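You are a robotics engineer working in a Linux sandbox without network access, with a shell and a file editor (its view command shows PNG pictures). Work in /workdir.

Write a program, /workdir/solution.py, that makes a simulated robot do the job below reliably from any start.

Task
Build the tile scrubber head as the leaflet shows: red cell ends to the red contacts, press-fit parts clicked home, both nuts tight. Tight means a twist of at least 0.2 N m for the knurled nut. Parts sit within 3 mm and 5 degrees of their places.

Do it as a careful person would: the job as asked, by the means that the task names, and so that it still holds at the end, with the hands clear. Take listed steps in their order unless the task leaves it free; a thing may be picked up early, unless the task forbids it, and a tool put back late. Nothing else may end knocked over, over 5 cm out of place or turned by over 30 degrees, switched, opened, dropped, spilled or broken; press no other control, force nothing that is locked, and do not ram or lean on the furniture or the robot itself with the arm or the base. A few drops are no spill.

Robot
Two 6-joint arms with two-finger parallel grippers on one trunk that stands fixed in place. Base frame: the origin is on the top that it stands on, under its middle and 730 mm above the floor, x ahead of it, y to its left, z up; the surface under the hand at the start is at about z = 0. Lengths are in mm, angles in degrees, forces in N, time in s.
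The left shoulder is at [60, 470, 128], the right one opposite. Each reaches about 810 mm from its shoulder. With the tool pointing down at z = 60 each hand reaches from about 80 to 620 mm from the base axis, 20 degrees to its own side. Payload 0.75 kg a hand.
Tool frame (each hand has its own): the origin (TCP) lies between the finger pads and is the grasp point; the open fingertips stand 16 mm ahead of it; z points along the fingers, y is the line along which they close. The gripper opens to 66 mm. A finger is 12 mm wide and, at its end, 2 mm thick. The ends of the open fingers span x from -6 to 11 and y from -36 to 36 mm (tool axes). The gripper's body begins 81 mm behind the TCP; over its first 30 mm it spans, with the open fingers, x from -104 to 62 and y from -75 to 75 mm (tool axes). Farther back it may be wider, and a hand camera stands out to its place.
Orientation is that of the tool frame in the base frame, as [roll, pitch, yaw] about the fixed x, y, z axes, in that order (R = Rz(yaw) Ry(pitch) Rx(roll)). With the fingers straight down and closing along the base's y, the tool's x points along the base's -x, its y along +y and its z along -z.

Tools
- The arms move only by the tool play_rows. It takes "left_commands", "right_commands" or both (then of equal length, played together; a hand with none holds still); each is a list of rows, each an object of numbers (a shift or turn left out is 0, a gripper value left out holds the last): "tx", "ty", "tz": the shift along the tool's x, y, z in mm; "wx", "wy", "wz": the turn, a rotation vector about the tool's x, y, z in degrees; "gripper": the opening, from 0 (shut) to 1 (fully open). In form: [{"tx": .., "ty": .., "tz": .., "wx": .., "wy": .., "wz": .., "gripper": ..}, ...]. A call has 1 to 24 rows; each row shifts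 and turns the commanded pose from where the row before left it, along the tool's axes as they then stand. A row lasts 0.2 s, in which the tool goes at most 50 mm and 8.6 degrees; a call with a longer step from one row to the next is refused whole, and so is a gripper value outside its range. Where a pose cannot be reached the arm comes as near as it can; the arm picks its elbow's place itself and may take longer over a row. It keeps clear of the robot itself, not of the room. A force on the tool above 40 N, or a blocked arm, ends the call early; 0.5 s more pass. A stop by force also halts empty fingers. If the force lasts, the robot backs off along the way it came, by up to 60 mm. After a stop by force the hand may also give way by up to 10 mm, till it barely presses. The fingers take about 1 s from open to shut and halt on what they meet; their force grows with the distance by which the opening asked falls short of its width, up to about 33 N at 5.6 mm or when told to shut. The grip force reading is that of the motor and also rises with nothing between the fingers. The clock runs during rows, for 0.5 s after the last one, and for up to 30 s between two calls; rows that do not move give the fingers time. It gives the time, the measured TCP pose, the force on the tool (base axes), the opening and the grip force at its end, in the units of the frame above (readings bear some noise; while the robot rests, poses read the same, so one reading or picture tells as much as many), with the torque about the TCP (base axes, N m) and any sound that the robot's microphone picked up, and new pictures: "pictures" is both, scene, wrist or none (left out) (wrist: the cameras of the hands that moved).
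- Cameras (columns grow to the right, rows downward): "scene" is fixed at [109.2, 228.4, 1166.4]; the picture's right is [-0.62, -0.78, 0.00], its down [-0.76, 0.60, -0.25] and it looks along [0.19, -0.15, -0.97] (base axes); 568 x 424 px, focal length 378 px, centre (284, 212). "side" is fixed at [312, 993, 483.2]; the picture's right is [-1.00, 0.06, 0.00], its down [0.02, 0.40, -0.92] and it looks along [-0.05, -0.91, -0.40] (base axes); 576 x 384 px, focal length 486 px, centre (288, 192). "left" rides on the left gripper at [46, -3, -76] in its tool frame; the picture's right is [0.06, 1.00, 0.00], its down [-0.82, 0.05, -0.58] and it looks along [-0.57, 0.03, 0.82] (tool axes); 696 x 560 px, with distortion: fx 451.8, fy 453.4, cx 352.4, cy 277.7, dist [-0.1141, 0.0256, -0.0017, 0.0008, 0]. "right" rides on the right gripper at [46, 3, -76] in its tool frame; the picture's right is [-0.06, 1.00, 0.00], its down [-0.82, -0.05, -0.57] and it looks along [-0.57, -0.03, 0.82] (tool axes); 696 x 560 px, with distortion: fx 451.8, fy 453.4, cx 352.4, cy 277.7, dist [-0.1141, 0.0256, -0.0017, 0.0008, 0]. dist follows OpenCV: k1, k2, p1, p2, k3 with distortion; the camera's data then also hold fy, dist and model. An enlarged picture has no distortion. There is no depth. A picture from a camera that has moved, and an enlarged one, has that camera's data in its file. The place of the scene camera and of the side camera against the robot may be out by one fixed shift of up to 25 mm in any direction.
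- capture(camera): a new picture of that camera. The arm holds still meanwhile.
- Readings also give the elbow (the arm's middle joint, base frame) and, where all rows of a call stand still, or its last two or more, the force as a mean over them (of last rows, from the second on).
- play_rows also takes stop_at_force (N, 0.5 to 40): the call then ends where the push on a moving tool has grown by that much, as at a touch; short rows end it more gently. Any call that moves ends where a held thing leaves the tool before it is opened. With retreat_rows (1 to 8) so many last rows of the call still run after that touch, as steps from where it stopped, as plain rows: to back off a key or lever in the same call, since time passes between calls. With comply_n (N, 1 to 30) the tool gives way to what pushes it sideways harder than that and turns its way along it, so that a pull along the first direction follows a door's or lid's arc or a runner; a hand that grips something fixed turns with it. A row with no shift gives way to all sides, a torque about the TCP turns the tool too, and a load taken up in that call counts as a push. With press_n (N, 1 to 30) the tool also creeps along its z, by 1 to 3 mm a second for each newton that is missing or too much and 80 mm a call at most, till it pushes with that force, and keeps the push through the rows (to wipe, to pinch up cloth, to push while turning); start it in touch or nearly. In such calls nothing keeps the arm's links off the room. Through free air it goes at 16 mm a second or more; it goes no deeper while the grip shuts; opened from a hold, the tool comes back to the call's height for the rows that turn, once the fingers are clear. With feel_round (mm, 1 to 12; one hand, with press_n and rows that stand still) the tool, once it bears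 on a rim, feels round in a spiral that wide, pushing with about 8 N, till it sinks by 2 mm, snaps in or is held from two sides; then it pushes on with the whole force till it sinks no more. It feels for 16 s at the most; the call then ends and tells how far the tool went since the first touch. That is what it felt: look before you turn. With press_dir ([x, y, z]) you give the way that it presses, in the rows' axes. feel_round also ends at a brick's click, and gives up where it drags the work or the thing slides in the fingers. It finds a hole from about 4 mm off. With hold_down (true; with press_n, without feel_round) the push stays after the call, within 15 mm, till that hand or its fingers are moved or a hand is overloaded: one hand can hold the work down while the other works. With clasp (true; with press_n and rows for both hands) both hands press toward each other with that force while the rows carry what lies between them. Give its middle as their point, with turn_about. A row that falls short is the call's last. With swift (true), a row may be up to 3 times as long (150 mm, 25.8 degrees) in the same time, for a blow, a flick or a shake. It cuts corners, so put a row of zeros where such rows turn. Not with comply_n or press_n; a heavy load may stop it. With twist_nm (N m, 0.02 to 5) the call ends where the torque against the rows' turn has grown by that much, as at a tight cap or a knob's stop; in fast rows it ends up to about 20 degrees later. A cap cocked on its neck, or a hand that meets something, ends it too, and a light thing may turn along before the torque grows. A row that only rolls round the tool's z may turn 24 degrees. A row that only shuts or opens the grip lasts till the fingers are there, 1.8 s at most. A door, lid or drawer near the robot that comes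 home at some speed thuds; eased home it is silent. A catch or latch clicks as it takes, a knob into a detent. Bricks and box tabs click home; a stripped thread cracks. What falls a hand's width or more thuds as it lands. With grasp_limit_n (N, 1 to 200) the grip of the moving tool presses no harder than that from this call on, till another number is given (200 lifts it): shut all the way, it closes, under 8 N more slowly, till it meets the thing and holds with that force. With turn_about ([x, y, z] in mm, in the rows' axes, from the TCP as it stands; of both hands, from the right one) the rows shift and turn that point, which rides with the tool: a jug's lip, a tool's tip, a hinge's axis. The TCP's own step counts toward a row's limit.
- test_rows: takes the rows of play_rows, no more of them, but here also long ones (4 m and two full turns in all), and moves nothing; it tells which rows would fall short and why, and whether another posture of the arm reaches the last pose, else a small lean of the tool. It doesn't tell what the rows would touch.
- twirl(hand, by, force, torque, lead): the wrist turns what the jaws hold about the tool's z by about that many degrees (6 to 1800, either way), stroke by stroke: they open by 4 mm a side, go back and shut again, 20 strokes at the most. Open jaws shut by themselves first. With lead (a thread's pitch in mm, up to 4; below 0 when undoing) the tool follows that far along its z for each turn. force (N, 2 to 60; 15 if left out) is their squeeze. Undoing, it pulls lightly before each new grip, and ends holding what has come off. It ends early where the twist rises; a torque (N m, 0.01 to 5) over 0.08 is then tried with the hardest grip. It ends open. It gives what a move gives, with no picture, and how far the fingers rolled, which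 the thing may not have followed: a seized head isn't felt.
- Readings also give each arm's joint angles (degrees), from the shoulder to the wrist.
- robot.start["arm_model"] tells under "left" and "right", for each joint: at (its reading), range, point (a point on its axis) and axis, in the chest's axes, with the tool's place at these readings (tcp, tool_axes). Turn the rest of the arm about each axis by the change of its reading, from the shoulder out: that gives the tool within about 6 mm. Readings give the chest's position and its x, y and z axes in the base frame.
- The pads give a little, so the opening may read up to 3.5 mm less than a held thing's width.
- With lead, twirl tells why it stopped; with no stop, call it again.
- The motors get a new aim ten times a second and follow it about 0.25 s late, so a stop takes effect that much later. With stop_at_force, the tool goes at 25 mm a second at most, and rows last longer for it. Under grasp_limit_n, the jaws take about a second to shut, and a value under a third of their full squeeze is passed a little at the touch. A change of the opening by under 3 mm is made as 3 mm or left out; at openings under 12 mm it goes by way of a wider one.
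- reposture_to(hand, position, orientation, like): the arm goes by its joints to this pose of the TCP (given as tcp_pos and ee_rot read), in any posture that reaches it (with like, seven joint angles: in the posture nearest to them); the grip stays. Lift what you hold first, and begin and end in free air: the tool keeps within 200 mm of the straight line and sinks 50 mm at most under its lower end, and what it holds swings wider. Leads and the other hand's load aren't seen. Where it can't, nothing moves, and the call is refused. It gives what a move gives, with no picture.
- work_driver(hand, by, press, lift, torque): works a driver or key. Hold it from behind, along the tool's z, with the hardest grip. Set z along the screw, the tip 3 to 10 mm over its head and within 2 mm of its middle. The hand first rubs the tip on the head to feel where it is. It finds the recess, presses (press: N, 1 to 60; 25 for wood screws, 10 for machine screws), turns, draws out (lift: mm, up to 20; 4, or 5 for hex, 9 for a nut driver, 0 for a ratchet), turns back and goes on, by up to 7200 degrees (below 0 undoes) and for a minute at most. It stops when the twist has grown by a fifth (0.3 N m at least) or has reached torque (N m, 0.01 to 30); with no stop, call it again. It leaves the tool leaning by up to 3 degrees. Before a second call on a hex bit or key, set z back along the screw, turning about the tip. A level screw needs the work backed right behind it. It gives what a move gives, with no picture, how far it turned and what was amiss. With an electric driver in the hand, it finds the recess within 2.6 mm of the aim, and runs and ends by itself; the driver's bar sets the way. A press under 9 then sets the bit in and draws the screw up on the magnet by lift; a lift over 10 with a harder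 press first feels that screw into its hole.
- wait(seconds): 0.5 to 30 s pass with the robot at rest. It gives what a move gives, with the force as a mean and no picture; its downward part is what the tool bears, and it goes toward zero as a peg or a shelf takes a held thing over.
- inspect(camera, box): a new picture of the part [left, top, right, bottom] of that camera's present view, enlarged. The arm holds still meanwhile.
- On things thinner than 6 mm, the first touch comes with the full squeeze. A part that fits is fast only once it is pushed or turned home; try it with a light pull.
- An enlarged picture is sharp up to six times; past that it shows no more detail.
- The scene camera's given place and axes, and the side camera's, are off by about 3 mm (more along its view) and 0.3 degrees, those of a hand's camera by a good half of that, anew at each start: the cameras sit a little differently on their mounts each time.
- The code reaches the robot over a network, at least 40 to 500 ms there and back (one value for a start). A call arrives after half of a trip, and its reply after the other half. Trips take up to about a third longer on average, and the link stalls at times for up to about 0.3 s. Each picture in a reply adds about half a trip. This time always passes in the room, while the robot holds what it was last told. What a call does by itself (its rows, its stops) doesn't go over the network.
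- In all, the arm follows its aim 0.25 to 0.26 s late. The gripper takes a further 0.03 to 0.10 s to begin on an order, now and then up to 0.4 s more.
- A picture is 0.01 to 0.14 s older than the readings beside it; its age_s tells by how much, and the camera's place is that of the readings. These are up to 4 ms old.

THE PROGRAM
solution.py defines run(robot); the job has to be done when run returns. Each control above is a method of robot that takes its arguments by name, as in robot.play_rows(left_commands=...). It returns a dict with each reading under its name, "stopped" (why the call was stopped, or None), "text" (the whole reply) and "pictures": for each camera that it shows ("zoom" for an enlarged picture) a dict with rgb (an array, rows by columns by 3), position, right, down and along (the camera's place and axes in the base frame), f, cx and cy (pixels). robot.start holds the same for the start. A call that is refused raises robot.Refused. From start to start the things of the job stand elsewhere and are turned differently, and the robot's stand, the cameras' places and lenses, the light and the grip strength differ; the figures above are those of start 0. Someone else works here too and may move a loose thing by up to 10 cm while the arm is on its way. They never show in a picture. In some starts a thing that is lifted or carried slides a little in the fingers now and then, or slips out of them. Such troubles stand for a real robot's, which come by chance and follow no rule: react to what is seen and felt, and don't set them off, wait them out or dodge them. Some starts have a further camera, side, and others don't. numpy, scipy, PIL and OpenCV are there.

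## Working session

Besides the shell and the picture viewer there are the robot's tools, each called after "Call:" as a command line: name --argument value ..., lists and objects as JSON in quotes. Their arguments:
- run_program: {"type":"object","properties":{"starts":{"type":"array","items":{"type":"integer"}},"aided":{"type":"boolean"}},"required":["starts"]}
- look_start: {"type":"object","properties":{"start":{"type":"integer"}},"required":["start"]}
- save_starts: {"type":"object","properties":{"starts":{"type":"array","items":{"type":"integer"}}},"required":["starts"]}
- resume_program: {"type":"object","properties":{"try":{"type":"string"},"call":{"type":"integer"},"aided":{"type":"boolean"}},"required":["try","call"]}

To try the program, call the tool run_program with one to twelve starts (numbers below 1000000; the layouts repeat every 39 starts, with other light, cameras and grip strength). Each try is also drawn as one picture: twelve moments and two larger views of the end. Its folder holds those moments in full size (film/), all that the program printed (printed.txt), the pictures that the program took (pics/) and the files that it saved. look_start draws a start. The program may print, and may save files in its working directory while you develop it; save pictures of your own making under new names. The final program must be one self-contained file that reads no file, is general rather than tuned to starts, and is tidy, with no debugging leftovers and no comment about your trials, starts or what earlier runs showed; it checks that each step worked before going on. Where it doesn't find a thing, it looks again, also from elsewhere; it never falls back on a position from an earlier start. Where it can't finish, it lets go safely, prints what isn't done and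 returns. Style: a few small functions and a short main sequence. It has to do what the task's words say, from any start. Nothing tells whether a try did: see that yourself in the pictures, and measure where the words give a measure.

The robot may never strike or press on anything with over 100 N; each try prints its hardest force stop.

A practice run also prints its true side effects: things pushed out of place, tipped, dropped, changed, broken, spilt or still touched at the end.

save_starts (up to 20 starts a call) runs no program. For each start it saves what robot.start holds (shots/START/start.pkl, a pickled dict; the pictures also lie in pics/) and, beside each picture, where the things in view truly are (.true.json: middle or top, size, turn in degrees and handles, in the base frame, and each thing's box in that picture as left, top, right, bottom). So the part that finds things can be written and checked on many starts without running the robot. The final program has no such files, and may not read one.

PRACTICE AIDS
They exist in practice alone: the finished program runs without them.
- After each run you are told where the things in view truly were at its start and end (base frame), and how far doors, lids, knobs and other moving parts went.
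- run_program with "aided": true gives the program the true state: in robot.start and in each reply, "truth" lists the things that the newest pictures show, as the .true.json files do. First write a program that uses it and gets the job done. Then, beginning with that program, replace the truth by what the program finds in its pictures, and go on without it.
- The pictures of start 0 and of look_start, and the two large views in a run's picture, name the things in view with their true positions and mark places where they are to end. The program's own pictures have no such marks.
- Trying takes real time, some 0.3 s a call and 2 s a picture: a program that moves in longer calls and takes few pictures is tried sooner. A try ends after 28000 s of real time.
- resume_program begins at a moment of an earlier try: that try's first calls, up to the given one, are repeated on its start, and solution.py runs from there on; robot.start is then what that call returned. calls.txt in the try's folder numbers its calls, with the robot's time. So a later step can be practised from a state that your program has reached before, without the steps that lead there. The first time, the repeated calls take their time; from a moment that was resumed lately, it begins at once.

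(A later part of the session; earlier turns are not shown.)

```bash
cd /workdir; cat src/d_parts.py src/e_find.py
```

```text
# ---------------------------------------------------------------- the parts, in the housing's frame
# The world's origin is the middle of the housing's underside, on the board's top.

TABLE, DECK = -17.0, 27.5
RIM, BOSS = DECK + 31.45, DECK + 15.1
IDLER_PINS, DRIVE_PINS, STUDS = [(0, 18), (0, -18)], [(0, 60), (0, -60)], [(-56, 0), (56, 0)]
CRADLES, WELL, FUSE_SOCKET, MODULE_SOCKET = [(-43, 55), (-43, -55)], (26.9, 18), (44, 78.05), (44, -55)


def box(*spans):
    return list(itertools.product(*spans))


def housing_shape():
    shape, inside = Shape(2.5), rectangle((137.8, 231.9))
    shape.outline(inside, RIM).outline(inside, DECK).ring(14.1, DECK, WELL)
    shape.solid(box((-69, 69), (-116, 116), (0, DECK))).solid(np.vstack([circle(13, x, (29.5, 0), 12)[:, ::-1] for x in (73, 107.5)]))
    for k in (-1, 1):
        shape.line([k * 72.8, -110, RIM], [k * 72.8, 110, RIM]).line([-64, k * 119.8, RIM], [64, k * 119.8, RIM])
        shape.solid(box((k * 68.9, k * 72.8), (-119.8, 119.8), (0, RIM)))
        shape.solid(box((-72.8, 72.8), (k * 115.95, k * 119.8), (0, RIM)))
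    for at in IDLER_PINS + DRIVE_PINS:
        shape.turned([(6.26, DECK, 1), (6.26, BOSS, 1), (2.88, BOSS, 1), (2.88, BOSS + 11.8, 0), (1.84, BOSS + 13, 1)], at)
    for at in STUDS:
        shape.turned([(6.95, DECK, 1), (6.95, RIM + 0.4, 1), (3.1, RIM + 0.4, 1), (3.1, RIM + 16.1, 0), (2, RIM + 17.3, 1)], at)
    for x, y in CRADLES:
        shape.block((10.55, 50.9), DECK, DECK + 2.4, (x, y), foot=0)
        for k in (-1, 1):
            shape.block((15.6, 3.75), DECK, DECK + 16.6, (x, y + k * 35.2))
            for across in (-10.9, 10.9):
                shape.block((2.7, 5.5), DECK, DECK + 12.95, (x + across, y + k * 24))
    for at, outer, inner in ((FUSE_SOCKET, (17.75, 23.7), (10.4, 16.75)), (MODULE_SOCKET, (25.7, 37.7), (18.45, 30.8))):
        shape.block(outer, DECK, DECK + 9.25, at).outline(rectangle(inner, at), DECK + 9.25)
    return shape


def plug_shape(body, foot):
    sole = rectangle(np.subtract(foot, 3.6))
    shape = Shape(1.0).block(body, 10, 26).block(foot, 1.8, 9.99).outline(sole, 0, 0.5)
    return shape.solid(np.vstack([np.c_[sole, np.zeros(4)], np.c_[rectangle(foot), np.full(4, 1.8)]]))


def gear_shapes(teeth, root, tip, z0, z1, hub, bore=0.0, mouth=0.0):
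    """The shape with its teeth, and a rough one without them."""
    middle = (root + tip) / 2
    shapes = Shape(1.0).gear(teeth, root, tip, z0, z1), Shape(1.5).turned([(middle, z0, 1), (middle, z1, 1)])
    for shape in shapes:
        shape.turned(hub)
        if bore:
            shape.ring(bore, max(z1, hub[-1][1]) + 0.01).ring(mouth, -0.01)
    return shapes


def ring_shape():
    shape = Shape(2.5).ring(54.4, 0).ring(54.4, 8.5, weight=0.5).ring(20.55, 8.51).ring(20.55, 0)
    shape.ring(31.9, 29, weight=0.4).ring(53.9, 29, weight=0.4)
    return shape.hoop(20.55, 54.4, 0, 8.5).hoop(32.2, 53.6, 8.5, 28.8)


def plate_shape():
    shape = Shape(2.5).block((146, 240), 0, 3, foot=0.3).block((26, 6), 3, 23, foot=0.7)
    for at in DRIVE_PINS:
        shape.turned([(11.9, 3, 0.5), (11.9, 5, 1)], at).ring(6.86, 5.01, at)
    for at in STUDS:
        shape.ring(4.1, 3.01, at)
    return shape


def attitudes(most_tilt, step, spins):
    """Rotations that cover all directions of an axis up to a tilt, with these spins about the axis."""
    found = []
    for tilt in np.arange(0, most_tilt + 1, step):
        count = max(1, round(360 / step * math.sin(math.radians(tilt))))
        found += [rz(360 * k / count) @ ry(tilt) @ rz(spin) for k in range(count) for spin in spins]
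    return np.array(found)


# A stretch, from low to high along the z of its pose in the part, that fingers can hold from both sides of its y.
Handle = collections.namedtuple("Handle", "width low high cost pose", defaults=(0, np.eye(4)))
CROSSWISE, ENDWISE = frame(rotation=rz(90)), frame(13 * UP, rx(90) @ ry(90))


class Kind:
    """A sort of part. Its rests are the (tilt, spin) in which it can lie on a flat top, the likeliest first."""

    def __init__(self, name, shapes, colours, handles, rests, teeth=0, boxy=False):
        self.name, self.colours, self.handles, self.teeth, self.boxy = name, colours, handles, teeth, boxy
        self.shape, self.rough = shapes if teeth else (shapes, shapes)
        points = np.vstack([self.shape.edges[:, :3], *self.shape.solids])
        self.corners = points[ConvexHull(points, qhull_options="C-0.05").vertices]
        self.middle = np.array([0, 0, points[:, 2].max() / 2])
        self.radius = norm(points - self.middle).max()
        self.skin = np.vstack([self.corners, self.rough.edges[::2, :3]])
        self.spins = np.array([frame(rotation=rz(spin)) for spin in range(0, 360, 180 if boxy else 15)])
        self.rests = [ry(tilt) @ rz(spin) for tilt, spin in rests]
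        self.attitudes = attitudes(135 if rests[0] == LIES else 180 if len(rests) > 1 else 45, 22.5 if boxy else 15, np.arange(8) * 22.5 if boxy else [0])

    def headings(self, rest, step):
        """All the ways, step degrees apart, in which the part can point while it lies in this rest."""
        span = 360 if abs(rest[2, 2]) < 0.99 else 180 if self.boxy else 1
        return np.array([rz(yaw) @ rest for yaw in np.arange(0, span, step)])


STANDS, LIES, HEADS = (0, 0), (90, 0), (180, 0)
HOUSING = housing_shape()
FUSE = Kind("fuse", plug_shape((20, 14), (15.9, 9.6)), ["yellow"],
            [Handle(14, 10, 26), Handle(20, 10, 26, 0.8, CROSSWISE), Handle(26, -6, 6, 2, ENDWISE)], [STANDS, (90, 90), LIES, HEADS], boxy=True)
MODULE = Kind("control module", plug_shape((34, 22), (29.8, 17.7)), ["green"],
              [Handle(22, 10, 26), Handle(34, 10, 26, 0.8, CROSSWISE), Handle(26, -6, 6, 2, ENDWISE)], [STANDS, (90, 90), LIES, HEADS], boxy=True)
MOTOR = Kind("motor", Shape(1.0).turned([(11.9, 0, 0.5), (14, 2, 0.5), (14, 31.1, 1), (13.7, 31.1, 0), (13.7, 32.9, 0.5),
                                         (13.4, 33.9, 0.5), (2, 33.9, 0.5), (2, 45, 1)]),
             ["dark", "grey", "white", "shiny"], [Handle(28, 2, 32)], [STANDS, LIES])
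CELL = Kind("cell", Shape(1.0).turned([(8, 0, 0.5), (8.9, 1, 0.5), (8.9, 52.7, 1), (8.9, 64, 0.5), (8, 65, 0.5)]),
            ["blue", "red"], [Handle(17.8, 26, 39)], [LIES])
IDLER = Kind("idler gear", gear_shapes(24, 17.1, 19.2, 0, 6.5, [(7.9, 6.5, 0.5), (7.9, 14, 1)], 3.24, 4.2), ["white"],
             [Handle(15.8, 6.5, 14), Handle(35, 0, 6.5, 0.8)], [STANDS, LIES, HEADS], teeth=24)
PINION = Kind("pinion", gear_shapes(12, 8.32, 10, 0, 7.85, [(6.46, 7.85, 0.5), (6.46, 15.6, 1)], 2.2, 3), ["yellow"],
              [Handle(12.9, 7.85, 15.6), Handle(17, 0, 7.85, 0.8)], [STANDS, LIES, HEADS], teeth=12)
DRIVE = Kind("drive gear", gear_shapes(32, 22.93, 25, 0, 6.2, [(6, 6.2, 0.5), (6, 46.8, 0.7), (4.14, 49.2, 0.7)]), ["orange"],
             [Handle(12, 6.2, 46.8)], [STANDS, (114, 0)], teeth=32)
PLATE = Kind("sole plate", plate_shape(), ["grey"], [Handle(6, 3, 23)], [STANDS], boxy=True)
BUSHES = Shape().turned([(14, 0, 0), (14, 6, 0)], DRIVE_PINS[0]).turned([(14, 0, 0), (14, 6, 0)], DRIVE_PINS[1])
BUSHES.solid(box((-15, 15), (-5, 5), (0, 24)))
NUT = Kind("knurled nut", gear_shapes(20, 12.57, 13.35, 4.1, 14, [(7.6, 0, 1), (7.6, 4.1, 0.5)], 3.4, 4.24), ["yellow"],
           [Handle(25.8, 4.1, 14)], [STANDS, LIES, HEADS], teeth=20)
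DISC = Kind("driving disc", Shape(2.5).turned([(54.3, 0, 0.5), (54.3, 3, 1), (19.4, 3, 0.7), (19.4, 16, 1)]).ring(6.66, 16.01),
            ["dark"], [Handle(38.8, 3, 16)], [STANDS])
RING = Kind("brush ring", ring_shape(), ["white", "yellow", "grey"], [Handle(22, 8.5, 29, 0, frame((0, y, 0))) for y in (-42.9, 42.9)], [STANDS])
LOCK = Kind("brush lock", Shape(1.5).turned([(26, 0, 1), (26, 1.8, 1), (10.5, 1.8, 0.5), (10.5, 14.2, 0.5), (9.25, 16, 0.5)]),
            ["red"], [Handle(21, 1.8, 14.2)], [STANDS, HEADS])

Seat = collections.namedtuple("Seat", "kind pose depth clicks")  # the part's pose there, how far it slides in, whether it is a press fit


def seats_of(kind, places, z, entry, clicks=False, rotation=np.eye(3)):
    return [Seat(kind, frame((*place, z), rotation), entry - z, clicks) for place in places]


def leaflet_steps(red_ends):
    """All seats in the leaflet's order; red_ends tells for each cell holder on which side (y) its red contact is."""
    cells = [Seat(CELL, frame((x, y - 32.5 * end, DECK + 11.3), rx(-90 * end)), 14.2, True) for (x, y), end in zip(CRADLES, red_ends)]
    return [*seats_of(FUSE, [FUSE_SOCKET], DECK, DECK + 9.25, True, rz(90)),
            *seats_of(MODULE, [MODULE_SOCKET], DECK, DECK + 9.25, True, rz(90)),
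            *seats_of(MOTOR, [WELL], DECK - 20, DECK, True),
            *cells,
            *seats_of(IDLER, IDLER_PINS, BOSS, BOSS + 13),
            *seats_of(PINION, [WELL], BOSS, DECK + 25, True),
            *seats_of(DRIVE, DRIVE_PINS, BOSS, BOSS + 13),
            *seats_of(PLATE, [(0, 0)], RIM + 0.4, BOSS + 50),
            *seats_of(NUT, STUDS, RIM + 3.4, RIM + 17.3),
            *seats_of(DISC, DRIVE_PINS, RIM + 5.4, BOSS + 50, True),
            *seats_of(RING, DRIVE_PINS, RIM + 8.4, RIM + 21.4, True),
            *seats_of(LOCK, DRIVE_PINS, RIM + 21.4, BOSS + 50, True)]
# ---------------------------------------------------------------- heights, and finding parts

class Terrain:
    """The height of everything over the table, on a grid of millimetres."""
    CORNER, CELLS = np.array([-520, -700]), np.array([880, 1400])

    def __init__(self, pieces, under=None):
        self.heights = np.full(self.CELLS, TABLE, np.float32) if under is None else under.heights.copy()
        for shape, pose in pieces:
            planes, starts = shape.planes
            for solid, faces in zip(shape.solids, np.split(planes, starts[1:])):
                normals = faces[:, :3] @ pose[:3, :3].T
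                self.raise_to(apply(pose, solid), normals, faces[:, 3] - normals @ pose[:3, 3])

    def raise_to(self, corners, normals, offsets):
        low, high = self.cells(corners.min(axis=0)), self.cells(corners.max(axis=0)) + 1
        x, y = np.ogrid[low[0]:high[0], low[1]:high[1]]
        top, bottom = np.full(high - low, np.inf), np.full(high - low, -np.inf)
        for (a, b, c), offset in zip(normals, offsets):
            z = -(a * (x + self.CORNER[0]) + b * (y + self.CORNER[1]) + offset) / (c if abs(c) > 1e-4 else 1e-4)
            top, bottom = (np.minimum(top, z), bottom) if c > -1e-4 else (top, np.maximum(bottom, z))
        patch = self.heights[low[0]:high[0], low[1]:high[1]]
        np.maximum(patch, top, out=patch, where=top >= bottom, casting="unsafe")

    def cells(self, points):
        return np.clip(points[..., :2] - self.CORNER + 0.5, 0, self.CELLS - 1).astype(np.int32)

    def grown(self, margin):
        wider = Terrain([], self)
        wider.heights = cv2.dilate(self.heights, cv2.getStructuringElement(cv2.MORPH_ELLIPSE, (2 * margin + 1,) * 2))
        return wider

    def clearance(self, points):
        """The least height over the terrain in each set of points."""
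        cells = self.cells(points)
        return (points[..., 2] - self.heights[cells[..., 0], cells[..., 1]]).min(axis=-1)

    def levels(self, point, radius):
        """The heights that are common round a point, the commonest first."""
        cells = self.cells(point + np.vstack([circle(radius * share, 0, (0, 0), 12) for share in (0.3, 0.7, 1.0)]))
        return [level for level, count in collections.Counter(self.heights[tuple(cells.T)].round()).most_common(3) if count > 1]


def grounded(view, kind, poses, terrain=None, level=0.0):
    """The poses, slid along the line of sight till the part touches the terrain, or else the level."""
    poses = poses.copy()
    corners = kind.corners @ poses[:, :3, :3].swapaxes(1, 2)
    sight = poses[:, :3, 3] + poses[:, :3, :3] @ kind.middle - view.pose[:3, 3]
    for _ in range(2):
        points = corners + poses[:, None, :3, 3]
        height = np.clip(terrain.clearance(points) if terrain else points[..., 2].min(axis=1) - level, -40, 40)
        poses[:, :3, 3] -= sight * (height / np.minimum(sight[:, 2], -0.3 * norm(sight)))[:, None]
    return poses


def support(kind, pose, terrain):
    """The height of the terrain under a part's core."""
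    middle = apply(pose, kind.middle)
    return -float(terrain.clearance((middle + 0.7 * (apply(pose, kind.skin) - middle)) * (1, 1, 0)))


def posed(kind, middle, rotations):
    poses = np.tile(np.eye(4), (len(rotations), 1, 1))
    poses[:, :3, :3], poses[:, :3, 3] = rotations, middle - rotations @ kind.middle
    return poses


def cover(view, kind, like, poses, reach):
    """Shifts each pose by up to reach (mm) to where its outline best covers the part's colours; gives covers and poses."""
    middle = apply(poses[0], kind.middle)
    scale, inner = view.scale_at(middle), 24
    outer = inner + math.ceil(16 * reach / kind.radius)
    half = round(outer / 16 * kind.radius * scale)
    zoom, centre = outer / half, view.pixels(middle).round()
    crop = cv2.warpAffine(like.view(np.uint8), np.c_[np.eye(2), half - centre], (2 * half, 2 * half), flags=cv2.INTER_NEAREST)
    patch = cv2.resize(crop.view(np.int8).astype(np.float32), (2 * outer, 2 * outer), interpolation=cv2.INTER_AREA)
    outlines = [(view.pixels(solid @ poses[:, :3, :3].swapaxes(1, 2) + poses[:, None, :3, 3]) - centre + 0.5) * zoom + inner - 0.5
                for solid in kind.rough.solids]
    covers, poses = np.zeros(len(poses)), poses.copy()
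    for index, pose in enumerate(poses):
        template = np.zeros((2 * inner, 2 * inner), np.float32)
        for outline in outlines:
            fill(template, outline[index], 1)
        _, best, _, place = cv2.minMaxLoc(cv2.matchTemplate(patch, template, cv2.TM_CCORR))
        covers[index] = best / (math.pi * 16 ** 2)
        pose[:3, 3] += view.pose[:3, :2] @ (np.array(place) + inner - outer) / zoom / scale
    return covers, poses


def polish(view, kind, pose, stiffness):
    """The fit of a part's full shape, teeth and all, from a pose that is nearly right."""
    reaches = np.maximum(view.scale_at(pose[:3, 3]) * np.array([1.2, 0.8, 0.6, 0.5, 0.4]), 2)
    starts = [pose @ frame(rotation=rz(90 * k / kind.teeth)) for k in range(4)] if kind.teeth else [pose]
    best = max((refine(view, kind.shape, start, start, stiffness, reaches[:2]) for start in starts), key=lambda fit: fit.evidence)
    return refine(view, kind.shape, best.pose, best.pose, stiffness, reaches[2:])


def search(view, kind, like, poses, reach, stiffness, tries=10):
    """The best fit of a part near one of these poses; its merit joins the edges' and the colours' evidence."""
    def rated(fits):
        covers, _ = cover(view, kind, like, np.array([fit.pose for fit in fits]), 1.0)
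        for fit, share in zip(fits, covers):
            fit.merit = fit.evidence / (2 * math.pi * kind.radius) + share
        return sorted(fits, key=lambda fit: -fit.merit)

    covers, poses = cover(view, kind, like, poses, reach)
    size = min(kind.radius, 30) * view.scale_at(poses[0, :3, 3])
    reaches = np.maximum(size * np.array([0.16, 0.11, 0.08]), 2.5)
    rough = rated([refine(view, kind.rough, pose, pose, stiffness, reaches) for pose in poses[np.argsort(-covers)[:tries]]])
    unlike = [fit for fit in rough if fit.pose[:3, 2] @ rough[0].pose[:3, 2] < 0.8 or kind.boxy and fit is not rough[0]]
    return rated([polish(view, kind, fit.pose, stiffness) for fit in rough[:1] + unlike[:2]])[0]


def seeds(view, kind, like, scale):
    """Pixels where the part's colours gather in a sharp spot of its size, the clearest first."""
    step = max(1, int(kind.radius * scale / 6))
    own, sharp = (cv2.resize(layer.view(np.uint8) * 255, None, fx=1 / step, fy=1 / step, interpolation=cv2.INTER_AREA) / np.float32(255)
                  for layer in (like > 0, view.sharp))
    sigma = 0.45 * kind.radius * scale / step
    spots = cv2.GaussianBlur(own, (0, 0), sigma) - cv2.GaussianBlur(own, (0, 0), 2.2 * sigma)
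    y, x = np.nonzero((spots == cv2.dilate(spots, np.ones((5, 5)))) & (spots > 0.08))
    clearness = spots * np.minimum(cv2.GaussianBlur(sharp, (0, 0), 1.5 * sigma) * kind.radius * scale, 3)
    return (np.c_[x, y][np.argsort(-clearness[y, x])] + 0.5) * step - 0.5


def recognise(view, kind, like, point, terrain):
    """The best fit of a loose part at a point: in one of its rests, unless it clearly leans."""
    def fit_of(rotations, tilt, tries, handicap, **ground):
        poses = grounded(view, kind, posed(kind, point, rotations), **ground)
        fit = search(view, kind, like, poses, 0.5 * kind.radius, firmness((6, 6, 3), (tilt, tilt, 10)), tries)
        fit.merit -= handicap + 0.25 * ("level" in ground and abs(support(kind, fit.pose, terrain) - ground["level"]) > 2)
        return fit

    levels = terrain.levels(point, kind.radius + 6)
    fits = [fit_of(kind.headings(rest, min(15, 600 / kind.radius)), 0.4, 3, 0.05 * (index > 0), level=level)
            for index, rest in enumerate(kind.rests) for level in levels]
    if kind.radius < 100:
        fits.append(fit_of(kind.attitudes, 10, 8, 0.08 if len(levels) > 1 else 0.25, terrain=terrain))
    return max(fits, key=lambda fit: fit.merit)


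def locate(view, kind, terrain, wanted, around, known=(), most=3):
    """Fits of a loose part at those spots of its colours for which wanted(point) holds, the best first."""
    like, fits = view.likeness(kind.colours), []
    for shape, pose in known:
        view.paint(like, shape, pose, -1)
    spots = seeds(view, kind, like, view.scale_at(around))
    for point in filter(wanted, view.on_plane(spots, around[2]) if len(spots) else []):
        explained = any(fit.merit > 0.5 and norm(apply(fit.pose, kind.middle) - point) < 1.1 * kind.radius for fit in fits)
        if len(fits) < most and not explained:
            fits.append(recognise(view, kind, like, point, terrain))
    return sorted(fits, key=lambda fit: -fit.merit)


def resting(kind, pose, terrain):
    """The pose as it is if the part lies flat in one of its rests, or None if it leans."""
    up, middle = pose[2, :3], apply(pose, kind.middle)
    for rest in kind.rests:
        across = rest[2, :2] * np.sign(rest[2, :2] @ up[:2]) if kind.boxy else unit(up[:2]) * norm(rest[2, :2])
        own = np.r_[across, rest[2, 2]]
        if own @ up > math.cos(math.radians(1.5 + 60 / kind.radius)):
            flat = posed(kind, middle, (turn(np.degrees(np.cross(pose[:3, :3] @ own, UP))) @ pose[:3, :3])[None])[0]
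            drop = support(kind, flat, terrain) - apply(flat, kind.corners)[:, 2].min()
            return shifted(flat, drop * UP) if abs(drop) < 7 else None
```

```bash
cd /workdir; cat src/f_arm.py src/g_plan.py
```

```text
# ---------------------------------------------------------------- the arms

OPEN, TIP, PAD = 66.0, 15.6, 3.3  # widest opening; the fingertips' place along the tool's z, and their middle along its x
PARK = np.array([99.0, -17, 106, 0, 91, -90])
LOWEST, HIGHEST = np.array([[-60, -45, 25, -100, 25, -155], [140, 66, 150, 100, 122, 155]])
LAGS = np.array([[-0.2, -2.5, -0.75, -0.2, -0.27, -0.22], [0.2, -0.25, 0.05, 0.2, 0.27, 0.22]])  # aim less joint, falling and rising
TRUST = np.array([0.25, 0.5, 0.15, 0.25, 0.25, 0.25])  # share of a joint's miss that is put down to its lag
STROKE = np.array([0.25, 0.7, 1.0, 0.5, 0.5, 0.5])  # degrees of travel after which it trails evenly
SPRING = np.array([6.0, 5.4, 5.0, 1.5, 1.0, 0.5])  # N m for each degree
LASTING = np.array([1, 1, 1, 3, 3, 3, 15, 15, 4.0])  # spread of the errors in the joints' zeros and the stand's place
PASSING = np.array([0.1, 0.15, 0.15, 0.25, 0.25, 0.25])  # spread of the joint errors that change with the posture
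FINGER_SECTIONS = np.array([(TIP, -1.7, 8.5, 1.2), (-42, -13, 21, 21), (-45, -20, 27, 23), (-52, -24, 29, 24), (-76, -20, 20, 24)])


class Setback(Exception):
    """A step went wrong in a way that a fresh try may mend."""


def finger_shape(side):
    shape, sections = Shape(), [box((x0, x1), (0, side * thick), [z]) for z, x0, x1, thick in FINGER_SECTIONS]
    return shape.solid(sections[0] + sections[1]).solid(sum(sections[1:], []))


def fingertips(width):
    """The outline of both fingertips as the hand's camera sees it."""
    shape = Shape(1.0).solid(box((0, 1), (0, 1), (-101, -100)))
    for side in (-1, 1):
        near, far = (8.54, side * width / 2, TIP), (-1.66, side * width / 2, TIP)
        shape.line(near, far, weight=2).line(far, (-7.7, far[1], -20)).line(near, (16.33, near[1] + side * 13.2, -20))
    return shape


def lattice(spacing, *spans):
    """Points on the surface of a box."""
    points = np.array(box(*(np.linspace(low, high, math.ceil((high - low) / spacing) + 1) for low, high in spans)))
    return points[(np.isclose(points, points.min(axis=0)) | np.isclose(points, points.max(axis=0))).any(axis=1)]


def finger_points():
    """Points round both shut fingers."""
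    rims = []
    for z in (TIP, 12, 8, 4, 0, -5, -10, -16, -22, -28, -35, -45, -52, -64):
        x0, x1, thick = (np.interp(-z, -FINGER_SECTIONS[:, 0], column) for column in FINGER_SECTIONS.T[1:])
        rim = lattice(5 if z > -25 else 9, (x0, x1), (0.01, thick))
        rims += [np.c_[rim * (1, side), np.full(len(rim), z)] for side in (-1, 1)]
    return np.vstack(rims).astype(np.float32)


FINGERS, FINGER_POINTS = [finger_shape(-1), finger_shape(1)], finger_points()
BODY_POINTS = np.vstack([lattice(14, (-33, 33), (-76, 76), (-102, -74)), lattice(14, (38, 62), (-22, 22), (-96, -73)),
                         lattice(21, (-120, -60), (-37, 37), (-138, -93)),
                         *(circle(38, z, (0, 0), 10) for z in range(-240, -110, 25))]).astype(np.float32)


def headroom(terrain, tools, points, opening=0.0):
    """The least height over the terrain of points that ride with the tool; the opening spreads them along its y."""
    tools = tools.astype(np.float32)
    spread = np.sign(points[:, 1]) * np.asarray(opening, np.float32)[..., None] / 2
    return terrain.clearance(points @ tools[..., :3, :3].swapaxes(-1, -2) + tools[..., None, :3, 3]
                             + spread[..., None] * tools[..., None, :3, 1])


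def burden(joints):
    """How the arm's reach scales each joint's lag."""
    reach = math.sin(math.radians(joints[1] + 11)) + math.sin(math.radians(joints[1] + joints[2]))
    return np.array([1, 0.25 + 0.42 * reach, 1, 1, 1, 1])


def row_between(start, end):
    local = inv(start) @ end
    return dict(zip(("tx", "ty", "tz", "wx", "wy", "wz"), np.r_[local[:3, 3], turn_of(local)].round(5).tolist()))


def eased(count):
    return (1 - np.cos(np.linspace(0, math.pi, count + 1)[1:, None])) / 2


class Arm:
    """One arm: where its tool truly is, as pictures have shown, and how to aim its soft joints."""

    def __init__(self, robot, hand):
        self.robot, self.hand, self.side = robot, hand, SIDE[hand]
        self.origin = np.zeros(3)
        self.errors, self.spread = np.zeros(15), np.diag(np.r_[LASTING, PASSING] ** 2)
        self.joints = inverse(hand, self.read_pose(robot.start))
        self.aim, self.lags = self.joints, LAGS.copy()
        self.load, self.hold, self.sounds = None, None, ""
        self.take(robot.start)
        self.mount = self.true_mount(robot.start["pictures"][hand])

    def read_pose(self, reply):
        return frame(reply[f"{self.hand}_tcp_pos"], Rotation.from_euler("xyz", reply[f"{self.hand}_ee_rot"], degrees=True).as_matrix())

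    def take(self, reply):
        joints = inverse(self.hand, self.read_pose(reply))
        kept = np.r_[np.ones(9), np.full(6, 0.9 * math.exp(-norm(joints - self.joints) / 20))]
        self.errors = self.errors * kept
        self.spread = self.spread * np.outer(kept, kept) + np.diag((1 - kept ** 2) * np.r_[LASTING, PASSING] ** 2)
        self.reply, self.joints, self.width = reply, joints, reply[f"{self.hand}_gripper_width"]
        self.sounds += str(reply.get("heard") or "")

    def true_mount(self, picture):
        """The camera's pose in the tool's frame, set right by the fingertips in its picture."""
        view, tips = View(picture, inv(self.read_pose(self.reply)) @ camera_pose(picture)), fingertips(self.width)
        starts = [frame(view.pose[:3, :3] @ [*shift / view.scale_at(UP * TIP), depth])
                  for _, shift in best_shifts(view, tips, np.eye(4), 30, 2, 4) for depth in (-3, 0, 3)]
        fit = max((refine(view, tips, start, np.eye(4), firmness(1.7, 0.15), (8, 6, 4, 3, 2)) for start in starts), key=lambda f: f.score)
        return inv(fit.pose) @ view.pose if fit.score > 0.5 else view.pose

    # -- where the tool is

    def tool(self, joints=None):
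        """The tool's true pose in the world at these joint readings, or at the present ones."""
        joints = (self.joints if joints is None else joints) + self.errors[:6] + self.errors[9:]
        return shifted(forward(self.hand, joints)[0], self.errors[6:9] - self.origin)

    def solve(self, poses):
        """The joint readings at which the tool truly has these poses."""
        return inverse(self.hand, frame(self.origin - self.errors[6:9]) @ poses) - self.errors[:6] - self.errors[9:]

    def levers(self, point):
        """How each of the errors moves a point that rides with the tool."""
        joints = jacobian(self.hand, self.joints + self.errors[:6], point + self.origin - self.errors[6:9])
        return np.hstack([joints, np.eye(6, 3), joints])

    def doubt(self, pose):
        """Covariance of where a thing that truly has this pose appears to the hand's camera."""
        levers = self.levers(pose[:3, 3])
        return levers @ self.spread @ levers.T

    def learn(self, fit, pose, spread):
        """Takes in a fit of a thing whose pose is known to within spread; gives the thing's likeliest pose."""
        levers, total = self.levers(pose[:3, 3]), self.doubt(pose) + spread
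        pose = nudged(pose, spread @ np.linalg.solve(total, gap(pose, fit.pose)))
        gain, seen = self.spread @ levers.T @ np.linalg.inv(self.doubt(pose)), inv(self.tool()) @ fit.pose
        for _ in range(3):
            self.errors = self.errors + gain @ gap(self.tool() @ seen, pose)
        shrink = np.linalg.solve(fit.information @ total + np.eye(6), fit.information)
        self.spread = self.spread - self.spread @ levers.T @ shrink @ levers @ self.spread
        return pose

    def fingers(self):
        """The fingers, as screens for a view."""
        return [(shape, self.tool() @ frame((0, side * self.width / 2, 0)), 1.2) for shape, side in zip(FINGERS, (-1, 1))]

    # -- moving

    def play(self, aims, opening=None, at=0, look=False, **options):
        """Sends the aim through these joint angles, setting the opening at one of them; with look, it ends in a picture."""
        rows, pose = [], forward(self.hand, self.aim)[0]
        for number, aim in enumerate([*aims, *aims[-1:] * look]):
            start, step = pose, gap(pose, forward(self.hand, aim)[0])
            count = int(max(norm(step[:3]) / 49, norm(step[3:]) / 8.4)) + 1
            for index in range(count):
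                last, pose = pose, nudged(start, step * (index + 1) / count)
                rows.append(row_between(last, pose))
            if opening is not None and number == at:
                rows[-count]["gripper"] = float(np.clip(opening / OPEN, 0, 1))
        for first in range(0, len(rows), 24):
            self.send(rows[first:first + 24], look and first + 24 >= len(rows), **options)
            if self.reply["stopped"]:
                self.aim = self.joints
                raise Setback(self.reply["stopped"])
        self.aim = aims[-1]

    def send(self, rows, look, **options):
        self.take(self.robot.play_rows(**{f"{self.hand}_commands": rows}, pictures="wrist" if look else "none", **options))

    def reposture(self, joints):
        """Goes to these joint angles through free air, and so sets the aim afresh."""
        pose = forward(self.hand, joints)[0]
        self.take(self.robot.reposture_to(hand=self.hand, position=pose[:3, 3].tolist(), like=np.insert(joints, 2, 0).tolist(),
                                          orientation=Rotation.from_matrix(pose[:3, :3]).as_euler("xyz", degrees=True).tolist()))
        self.aim = joints

    def lag(self, joints, way):
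        """How far the aim has to lead joints that turn these ways (1, -1, or 0 at rest) against friction and weight."""
        return (self.lags[0] * (1 - way) + self.lags[1] * (1 + way)) / 2 * burden(joints)

    def lead(self, path, lead, push=0.0):
        """The aims that draw the joints along a path, from the lead that they have, with a downward push (N); and the last ways."""
        aims, last, way = [], self.joints, np.zeros(6)
        bearing = -math.degrees(1e-3) * self.levers(apply(self.tool(), (0, 0, TIP)))[2, :6] / SPRING
        for joints in path:
            way = np.where(np.abs(joints - last) > 0.01, np.sign(joints - last), way)
            wanted = self.lag(joints, way) + push * bearing
            if np.abs(wanted - lead).max() > 0.9:
                aims.append(last + lead + 0.8 * (wanted - lead))
            aims.append(joints + wanted)
            last, lead = joints, wanted
        return aims, way

    def follow(self, path, opening=None, push=0.0, free=True, look=False):
        """Leads the joints along a path; in free air, where they end tells of their lags."""
        aims, way = self.lead(path, self.aim - self.joints, push)
        self.play(aims, opening, look=look)
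        if free:
            self.lags += np.array([way < 0, way > 0]) * TRUST * np.clip(path[-1] - self.joints, -1, 1) / burden(self.joints)

    def line(self, goal, stride):
        """The joint path of a straight move of the tool, with at most stride millimetres a row."""
        start = self.tool()
        step = gap(start, goal)
        shares = eased(max(2, math.ceil(1.5 * max(norm(step[:3]) / stride, norm(step[3:]) / 7))))
        return self.solve(np.array([nudged(start, step * share) for share in shares]))

    def stroke(self, goal, point=(0, 0, TIP), lean=1.3, look=False):
        """Brings a point of the tool down on its place in a nearby pose. The elbow moves in jerks: it stays if the tool may lean so far."""
        end, weights = self.solve(goal), np.array([20, 20, 20, 1, 1, 1])[:, None]
        levers = jacobian(self.hand, end + self.errors[:6], apply(goal, point) + self.origin - self.errors[6:9])
        others = np.linalg.lstsq(np.delete(weights * levers, 2, axis=1), -(weights * levers)[:, 2], rcond=None)[0]
        sparing = np.insert(others, 2, 1) * (self.joints - end)[2]
        if norm(levers[3:] @ sparing) < lean:
            end = end + sparing
        change = end - self.joints
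        stroke = np.sign(change) * STROKE * (np.abs(change) > 0.12 * STROKE)
        stroke[1] = STROKE[1]
        end = np.where(stroke == 0, self.joints, end)
        way_there = np.linspace(self.joints, end - stroke, math.ceil(np.abs(change).max() / 2) + 1)[1:]
        self.follow([*way_there, end - 0.6 * stroke, end - 0.2 * stroke, end], look=look)

    def settle(self, goal, within, look=False):
        """Makes up to three strokes, till the fingertips are that near (along x, y, z) to where a nearby pose has them."""
        for _ in range(3):
            if norm(apply(goal - self.tool(), (0, 0, TIP)) / within) > 1:
                self.stroke(goal, look=look)

    def raised(self, joints, height):
        """These joint angles, with the tool that much higher by a turn of the shoulder alone."""
        return joints + np.eye(6)[1] * height / jacobian(self.hand, joints, forward(self.hand, joints)[0][:3, 3])[2, 1]

    def dip(self, depth, push, look=True):
        """Lowers the tool by the shoulder alone, with a push (N) on top."""
        self.follow(np.linspace(self.joints, self.raised(self.joints, -depth), math.ceil(depth / 2) + 2)[1:], push=push, free=False, look=look)

    def let_go(self, opening, rise):
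        """Takes all push off the joints, opens the fingers that far, lifts the hand and looks."""
        rest = self.lag(self.joints, 0)
        lift, _ = self.lead(self.line(shifted(self.tool(), rise * UP), 10), rest)
        self.load = None if opening is not None else self.load
        self.play([(self.aim + self.joints + rest) / 2, self.joints + rest, self.joints + rest, *lift], opening, at=2, look=True)

    def set_fingers(self, opening):
        self.play([self.aim], opening)

    def roll(self, angle, pace, opening, sink=0.0, look=False, **options):
        """Sets the fingers, lowers the aim by sink and rolls the tool about its z at that many degrees a row; True if it was stopped."""
        count, aim = min(22, math.ceil(abs(angle) / pace)), self.raised(self.aim, -sink)
        down = [row_between(forward(self.hand, self.aim)[0], forward(self.hand, aim)[0])] * bool(sink)
        self.send([{"gripper": opening / OPEN}, *down, *[{"wz": angle / count}] * count, *[{"wz": 0.0}] * look], look, **options)
        self.aim = np.r_[aim[:5], self.joints[5] if self.reply["stopped"] else aim[5] + self.side * angle]
        return bool(self.reply["stopped"])

    def picture(self):
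        """The hand's picture from the last move, or else a new one."""
        if self.hand not in (self.reply.get("pictures") or {}):
            self.send([{"tz": 0.0}], True)
        return self.reply["pictures"][self.hand]

    def margin(self, terrain, tools, opening):
        """The least height over the terrain of the hand and its load, at each of these tool poses."""
        heights = [headroom(terrain, tools, FINGER_POINTS, opening), headroom(terrain, tools, BODY_POINTS)]
        if self.load:
            heights.append(headroom(terrain, tools, apply(self.hold, self.load.kind.skin).astype(np.float32)))
        return np.min(heights, axis=0)

    def way_up(self, terrain, joints, opening):
        """Joint path from a pose straight up till the hand and its load are in the clear."""
        tool = self.tool(joints)
        rise = float(np.clip(6 - self.margin(terrain, tool, opening), 0, 120))
        return [joints, *(self.solve(shifted(tool, UP * height)) for height in np.linspace(0, rise, math.ceil(rise / 8) + 1)[1:])]

    def travel(self, terrain, goal, opening=None, look=True):
        """Goes up, over and down to these joint angles, well clear of the terrain."""
        width = max(self.width, opening or 0)
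        up, down = self.way_up(terrain, self.joints, self.width), self.way_up(terrain, goal, width)[::-1]
        options = []
        for lift in (0, 3, 6, 10, 15, 21, 28, 36):
            corners = [up[-1], *(end - np.eye(6)[1] * np.clip(end[1] - PARK[1], 0, lift) for end in (up[-1], down[0])), down[0]]
            path = self.paced(corners, 0.3)
            tools = np.array([self.tool(joints) for joints in path])
            room = np.minimum(self.margin(terrain, tools, width), self.margin(BLANKET, tools, width)).clip(-80)
            wanted = [room[end] + 0.3 * norm(tools[:, :3, 3] - tools[end, :3, 3]) + 0.3 * norm(path - path[end]) for end in (0, -1)]
            options.append(((np.minimum(np.minimum(*wanted), 22) - room).max(), corners))
            if options[-1][0] < 1.5:
                break
        over = min(options, key=lambda option: option[0])[1]
        rise, fall = (list(self.paced(leg, 0.3)) if len(leg) > 1 else [] for leg in (up, down))
        if rise and opening is not None:
            self.follow(rise, free=False)
        self.follow([*rise * (opening is None), *self.paced(over, 0.97), *fall, goal], opening, look=look)

    def paced(self, corners, pace):
        """The rows of a joint path, at that share of the top speed, with an eased start and end."""
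        dense = np.vstack([corners[0], *(np.linspace(a, b, int(norm(b - a) / 6) + 2)[1:] for a, b in zip(corners, corners[1:]))])
        tools = [forward(self.hand, joints)[0] for joints in dense]
        steps = np.array([gap(a, b) for a, b in zip(tools, tools[1:])])
        rows = np.r_[0, np.cumsum(np.maximum(norm(steps[:, :3]) / 45, norm(steps[:, 3:]) / 8.2) / pace + 1e-6)]
        speeds = np.minimum(np.arange(1, math.ceil(rows[-1]) + 3) / 2.5, 1)
        times = np.cumsum(np.minimum(speeds, speeds[::-1]))
        return np.column_stack([np.interp(times * rows[-1] / times[-1], rows, column) for column in dense.T])


BLANKET = Terrain([])
BLANKET.heights[:] = 40.0
# ---------------------------------------------------------------- choosing grips

Grips = collections.namedtuple("Grips", "poses widths costs")  # poses of the tool in the part's frame
REGRIP = 7.0
SLANTS = np.array([frame((PAD, 0, TIP - 5 - 0.1 * abs(roll)), rx(roll) @ rz(spin)) @ frame((-PAD, 0, 5 - TIP))
                   for roll in range(-20, 21, 10) for spin in range(-20, 21, 10)])


class Ground:
    """The terrain that a hand has to clear, with a tight and a roomy margin."""

    def __init__(self, terrain):
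        self.tight, self.roomy = terrain.grown(2), terrain.grown(6)


@functools.cache
def grips_of(kind):
    """All ways to hold a part by its handles; the cost grows as the pads' hold gets shorter."""
    found = []
    for handle in kind.handles:
        anchors = np.linspace(handle.low + 3.5, handle.high - 3, 2 + (handle.high - handle.low > 12))
        fingers = FINGER_POINTS + np.outer(np.sign(FINGER_POINTS[:, 1]), (0, handle.width / 2 + 1.5, 0))
        for pitch, anchor, depth in itertools.product(np.arange(-180, 180, 7.5), anchors, (2.2, 6)):
            tool = frame(anchor * UP, ry(180 + pitch)) @ frame((-PAD, 0, depth - TIP))
            x, _, z = apply(inv(tool), np.outer(np.arange(handle.low + 0.25, handle.high, 0.5), UP)).T
            hold = 0.5 * np.sum((z < TIP) & (z > -TIP) & (np.abs(x - PAD) < 5 + 0.18 * (TIP - z)))
            tool = handle.pose @ tool
            if hold > 3.5 and kind.rough.depth_of(apply(tool, fingers)).max() < -0.6:
                shallow = depth < 3 and abs(math.sin(math.radians(pitch))) > 0.3
                found.append((tool, handle.width, handle.cost + 5 * max(0, 1 - hold / 12) ** 2 + shallow))
    return Grips(*map(np.array, zip(*found)))


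def slanted(grips):
    """Each grip with each of the slants, for a part that lies where no square grip reaches it."""
    poses = (grips.poses[:, None] @ SLANTS).reshape(-1, 4, 4)
    amiss = norm(norm(SLANTS[:, :3, :3] - np.eye(3)))
    return Grips(poses, np.repeat(grips.widths, len(SLANTS)), (grips.costs[:, None] + 12 * amiss).ravel())


def posture_costs(arm, tools):
    """How awkward each tool pose is for the arm; infinite outside its joints' ranges."""
    joints = arm.solve(tools)
    crowding = np.maximum(0, 1 - np.minimum(joints - LOWEST, HIGHEST - joints) / 15)
    skyward = np.maximum(0, tools[..., 2, :3] @ arm.mount[:3, 2] + 0.6)
    costs = 2 * (crowding ** 2).sum(axis=-1) + (joints[..., 3] / 50) ** 2 + 3 * skyward + (tools[..., 2, 1] / 0.3) ** 2
    return np.where((crowding < 1).all(axis=-1), costs, np.inf)


def grip_costs(arm, kind, placings, grips, ground, seat=None, slack=0.0):
    """For each placing (they differ in yaw and place only) and each grip: the least cost, and the spin that has it."""
    local = kind.spins[:, None] @ grips.poses
    first, widths = placings[0] @ local, np.broadcast_to(grips.widths, local.shape[:2])
    usable = (first[..., 2, 2] < -0.46) & (np.abs(first[..., 2, 1]) < 0.36)
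    own = Terrain([(kind.rough, placings[0])]).grown(2)
    usable[usable] = np.minimum(headroom(own, first[usable], FINGER_POINTS, widths[usable] + 12),
                                headroom(own, first[usable], BODY_POINTS)) > 0.7 - slack
    tools = placings[:, None] @ local[usable]
    tilts = np.degrees(np.arccos(np.minimum(-tools[..., 2, 2], 1)))
    costs = (posture_costs(arm, tools) + posture_costs(arm, frame(UP * (seat.depth + 14 if seat else 30)) @ tools)) / 2 + (tilts / 30) ** 2
    if seat:
        costs += (tilts / 30) ** 2 + (np.maximum(0, tilts - (5 if kind is NUT else 25)) / 8) ** 2
    reached = np.isfinite(costs)
    tools, openings = tools[reached], np.broadcast_to(widths[usable] + (5 if seat else 10), costs.shape)[reached]
    height = np.minimum(headroom(ground.tight, tools, FINGER_POINTS, openings), headroom(ground.roomy, tools, BODY_POINTS))
    cramped = headroom(ground.roomy, tools, FINGER_POINTS, openings) < np.minimum(height - 1, 2)
    costs[reached] += np.where(height > 0.7 - slack, 1.5 * cramped + 0.8 * np.maximum(0, 2.5 - height), np.inf)
    table = np.full((len(placings), *usable.shape), np.inf)
    table[:, usable] = costs
    return table.min(axis=1), table.argmin(axis=1)


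class Route:
    """The cheapest way for a part to its seat: straight there, or by setting it down and taking it anew."""

    def __init__(self, seat, grounds, spot):
        self.seat, self.kind, self.grounds, self.spot = seat, seat.kind, grounds, spot
        self.grips = grips_of(self.kind)
        self.final = {arm: self.costs(arm, seat.pose[None], seat=seat)[0][0] for arm in grounds}

    def costs(self, arm, placings, grips=None, **options):
        return grip_costs(arm, self.kind, placings, grips or self.grips, self.grounds[arm], **options)

    def stages(self):
        """For each of the part's rests, its placings at the free spot."""
        stages = [posed(self.kind, self.spot, self.kind.headings(rest, 30)) for rest in self.kind.rests]
        for placings in stages:
            placings[:, 2, 3] += self.spot[2] - apply(placings[0], self.kind.corners)[:, 2].min()
        return stages

    def onward(self):
        """The cost that remains with each grip of each arm, and from each placing at the free spot."""
        tables = {arm: np.vstack([self.costs(arm, placings)[0] for placings in self.stages]) for arm in self.grounds}
        held = self.final
        for _ in range(3):
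            lying = REGRIP + np.min([tables[arm] + self.grips.costs + held[arm] for arm in tables], axis=(0, 2))
            held = {arm: np.minimum(self.final[arm], (tables[arm] + lying[:, None]).min(axis=0)) for arm in tables}
        return held, lying

    def pick(self, pose, favourite=None, loyalty=1.0):
        """Cost, arm, tool pose and width of the best grip on a part at this pose; a favourite arm and tool pose count so much."""
        def best(grips, remaining, slack=0.0):
            options = []
            for arm in self.grounds:
                (costs,), (spins,) = self.costs(arm, pose[None], grips, slack=slack)
                tools = pose @ self.kind.spins[spins] @ grips.poses
                total = costs + grips.costs + np.repeat(remaining[arm], len(costs) // len(remaining[arm]))
                if favourite:
                    total += loyalty * (3 * (arm is not favourite[0]) + np.minimum(norm(norm(tools[:, :3, :3] - favourite[1][:3, :3])), 1))
                options.append((total.min(), arm, tools[total.argmin()], grips.widths[total.argmin()]))
            return min(options, key=lambda option: option[0])

        choice = best(self.grips, self.final)
        if choice[0] > REGRIP + 5:
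            choice = best(self.grips, self.onward[0])
        return choice if np.isfinite(choice[0]) else best(slanted(self.grips), self.onward[0], 1.0)

    def place(self, arm):
        """Where the part in this hand goes next, and whether that is its seat."""
        grip = Grips(inv(arm.hold)[None], np.array([arm.width + 1]), None)
        (cost,), (spin,) = self.costs(arm, self.seat.pose[None], grip, seat=self.seat, slack=4.0)
        if cost[0] > REGRIP + 4:
            costs, spins = (np.concatenate(column)[:, 0] for column in zip(*(self.costs(arm, p, grip, slack=2.5) for p in self.stages)))
            costs = costs + self.onward[1]
            if costs.min() < cost[0]:
                return np.vstack(self.stages)[costs.argmin()] @ self.kind.spins[spins[costs.argmin()]], False
        if not np.isfinite(cost[0]):
            raise Setback("there is no way to set the part down as it is held")
        return self.seat.pose @ self.kind.spins[spin[0]], True
```

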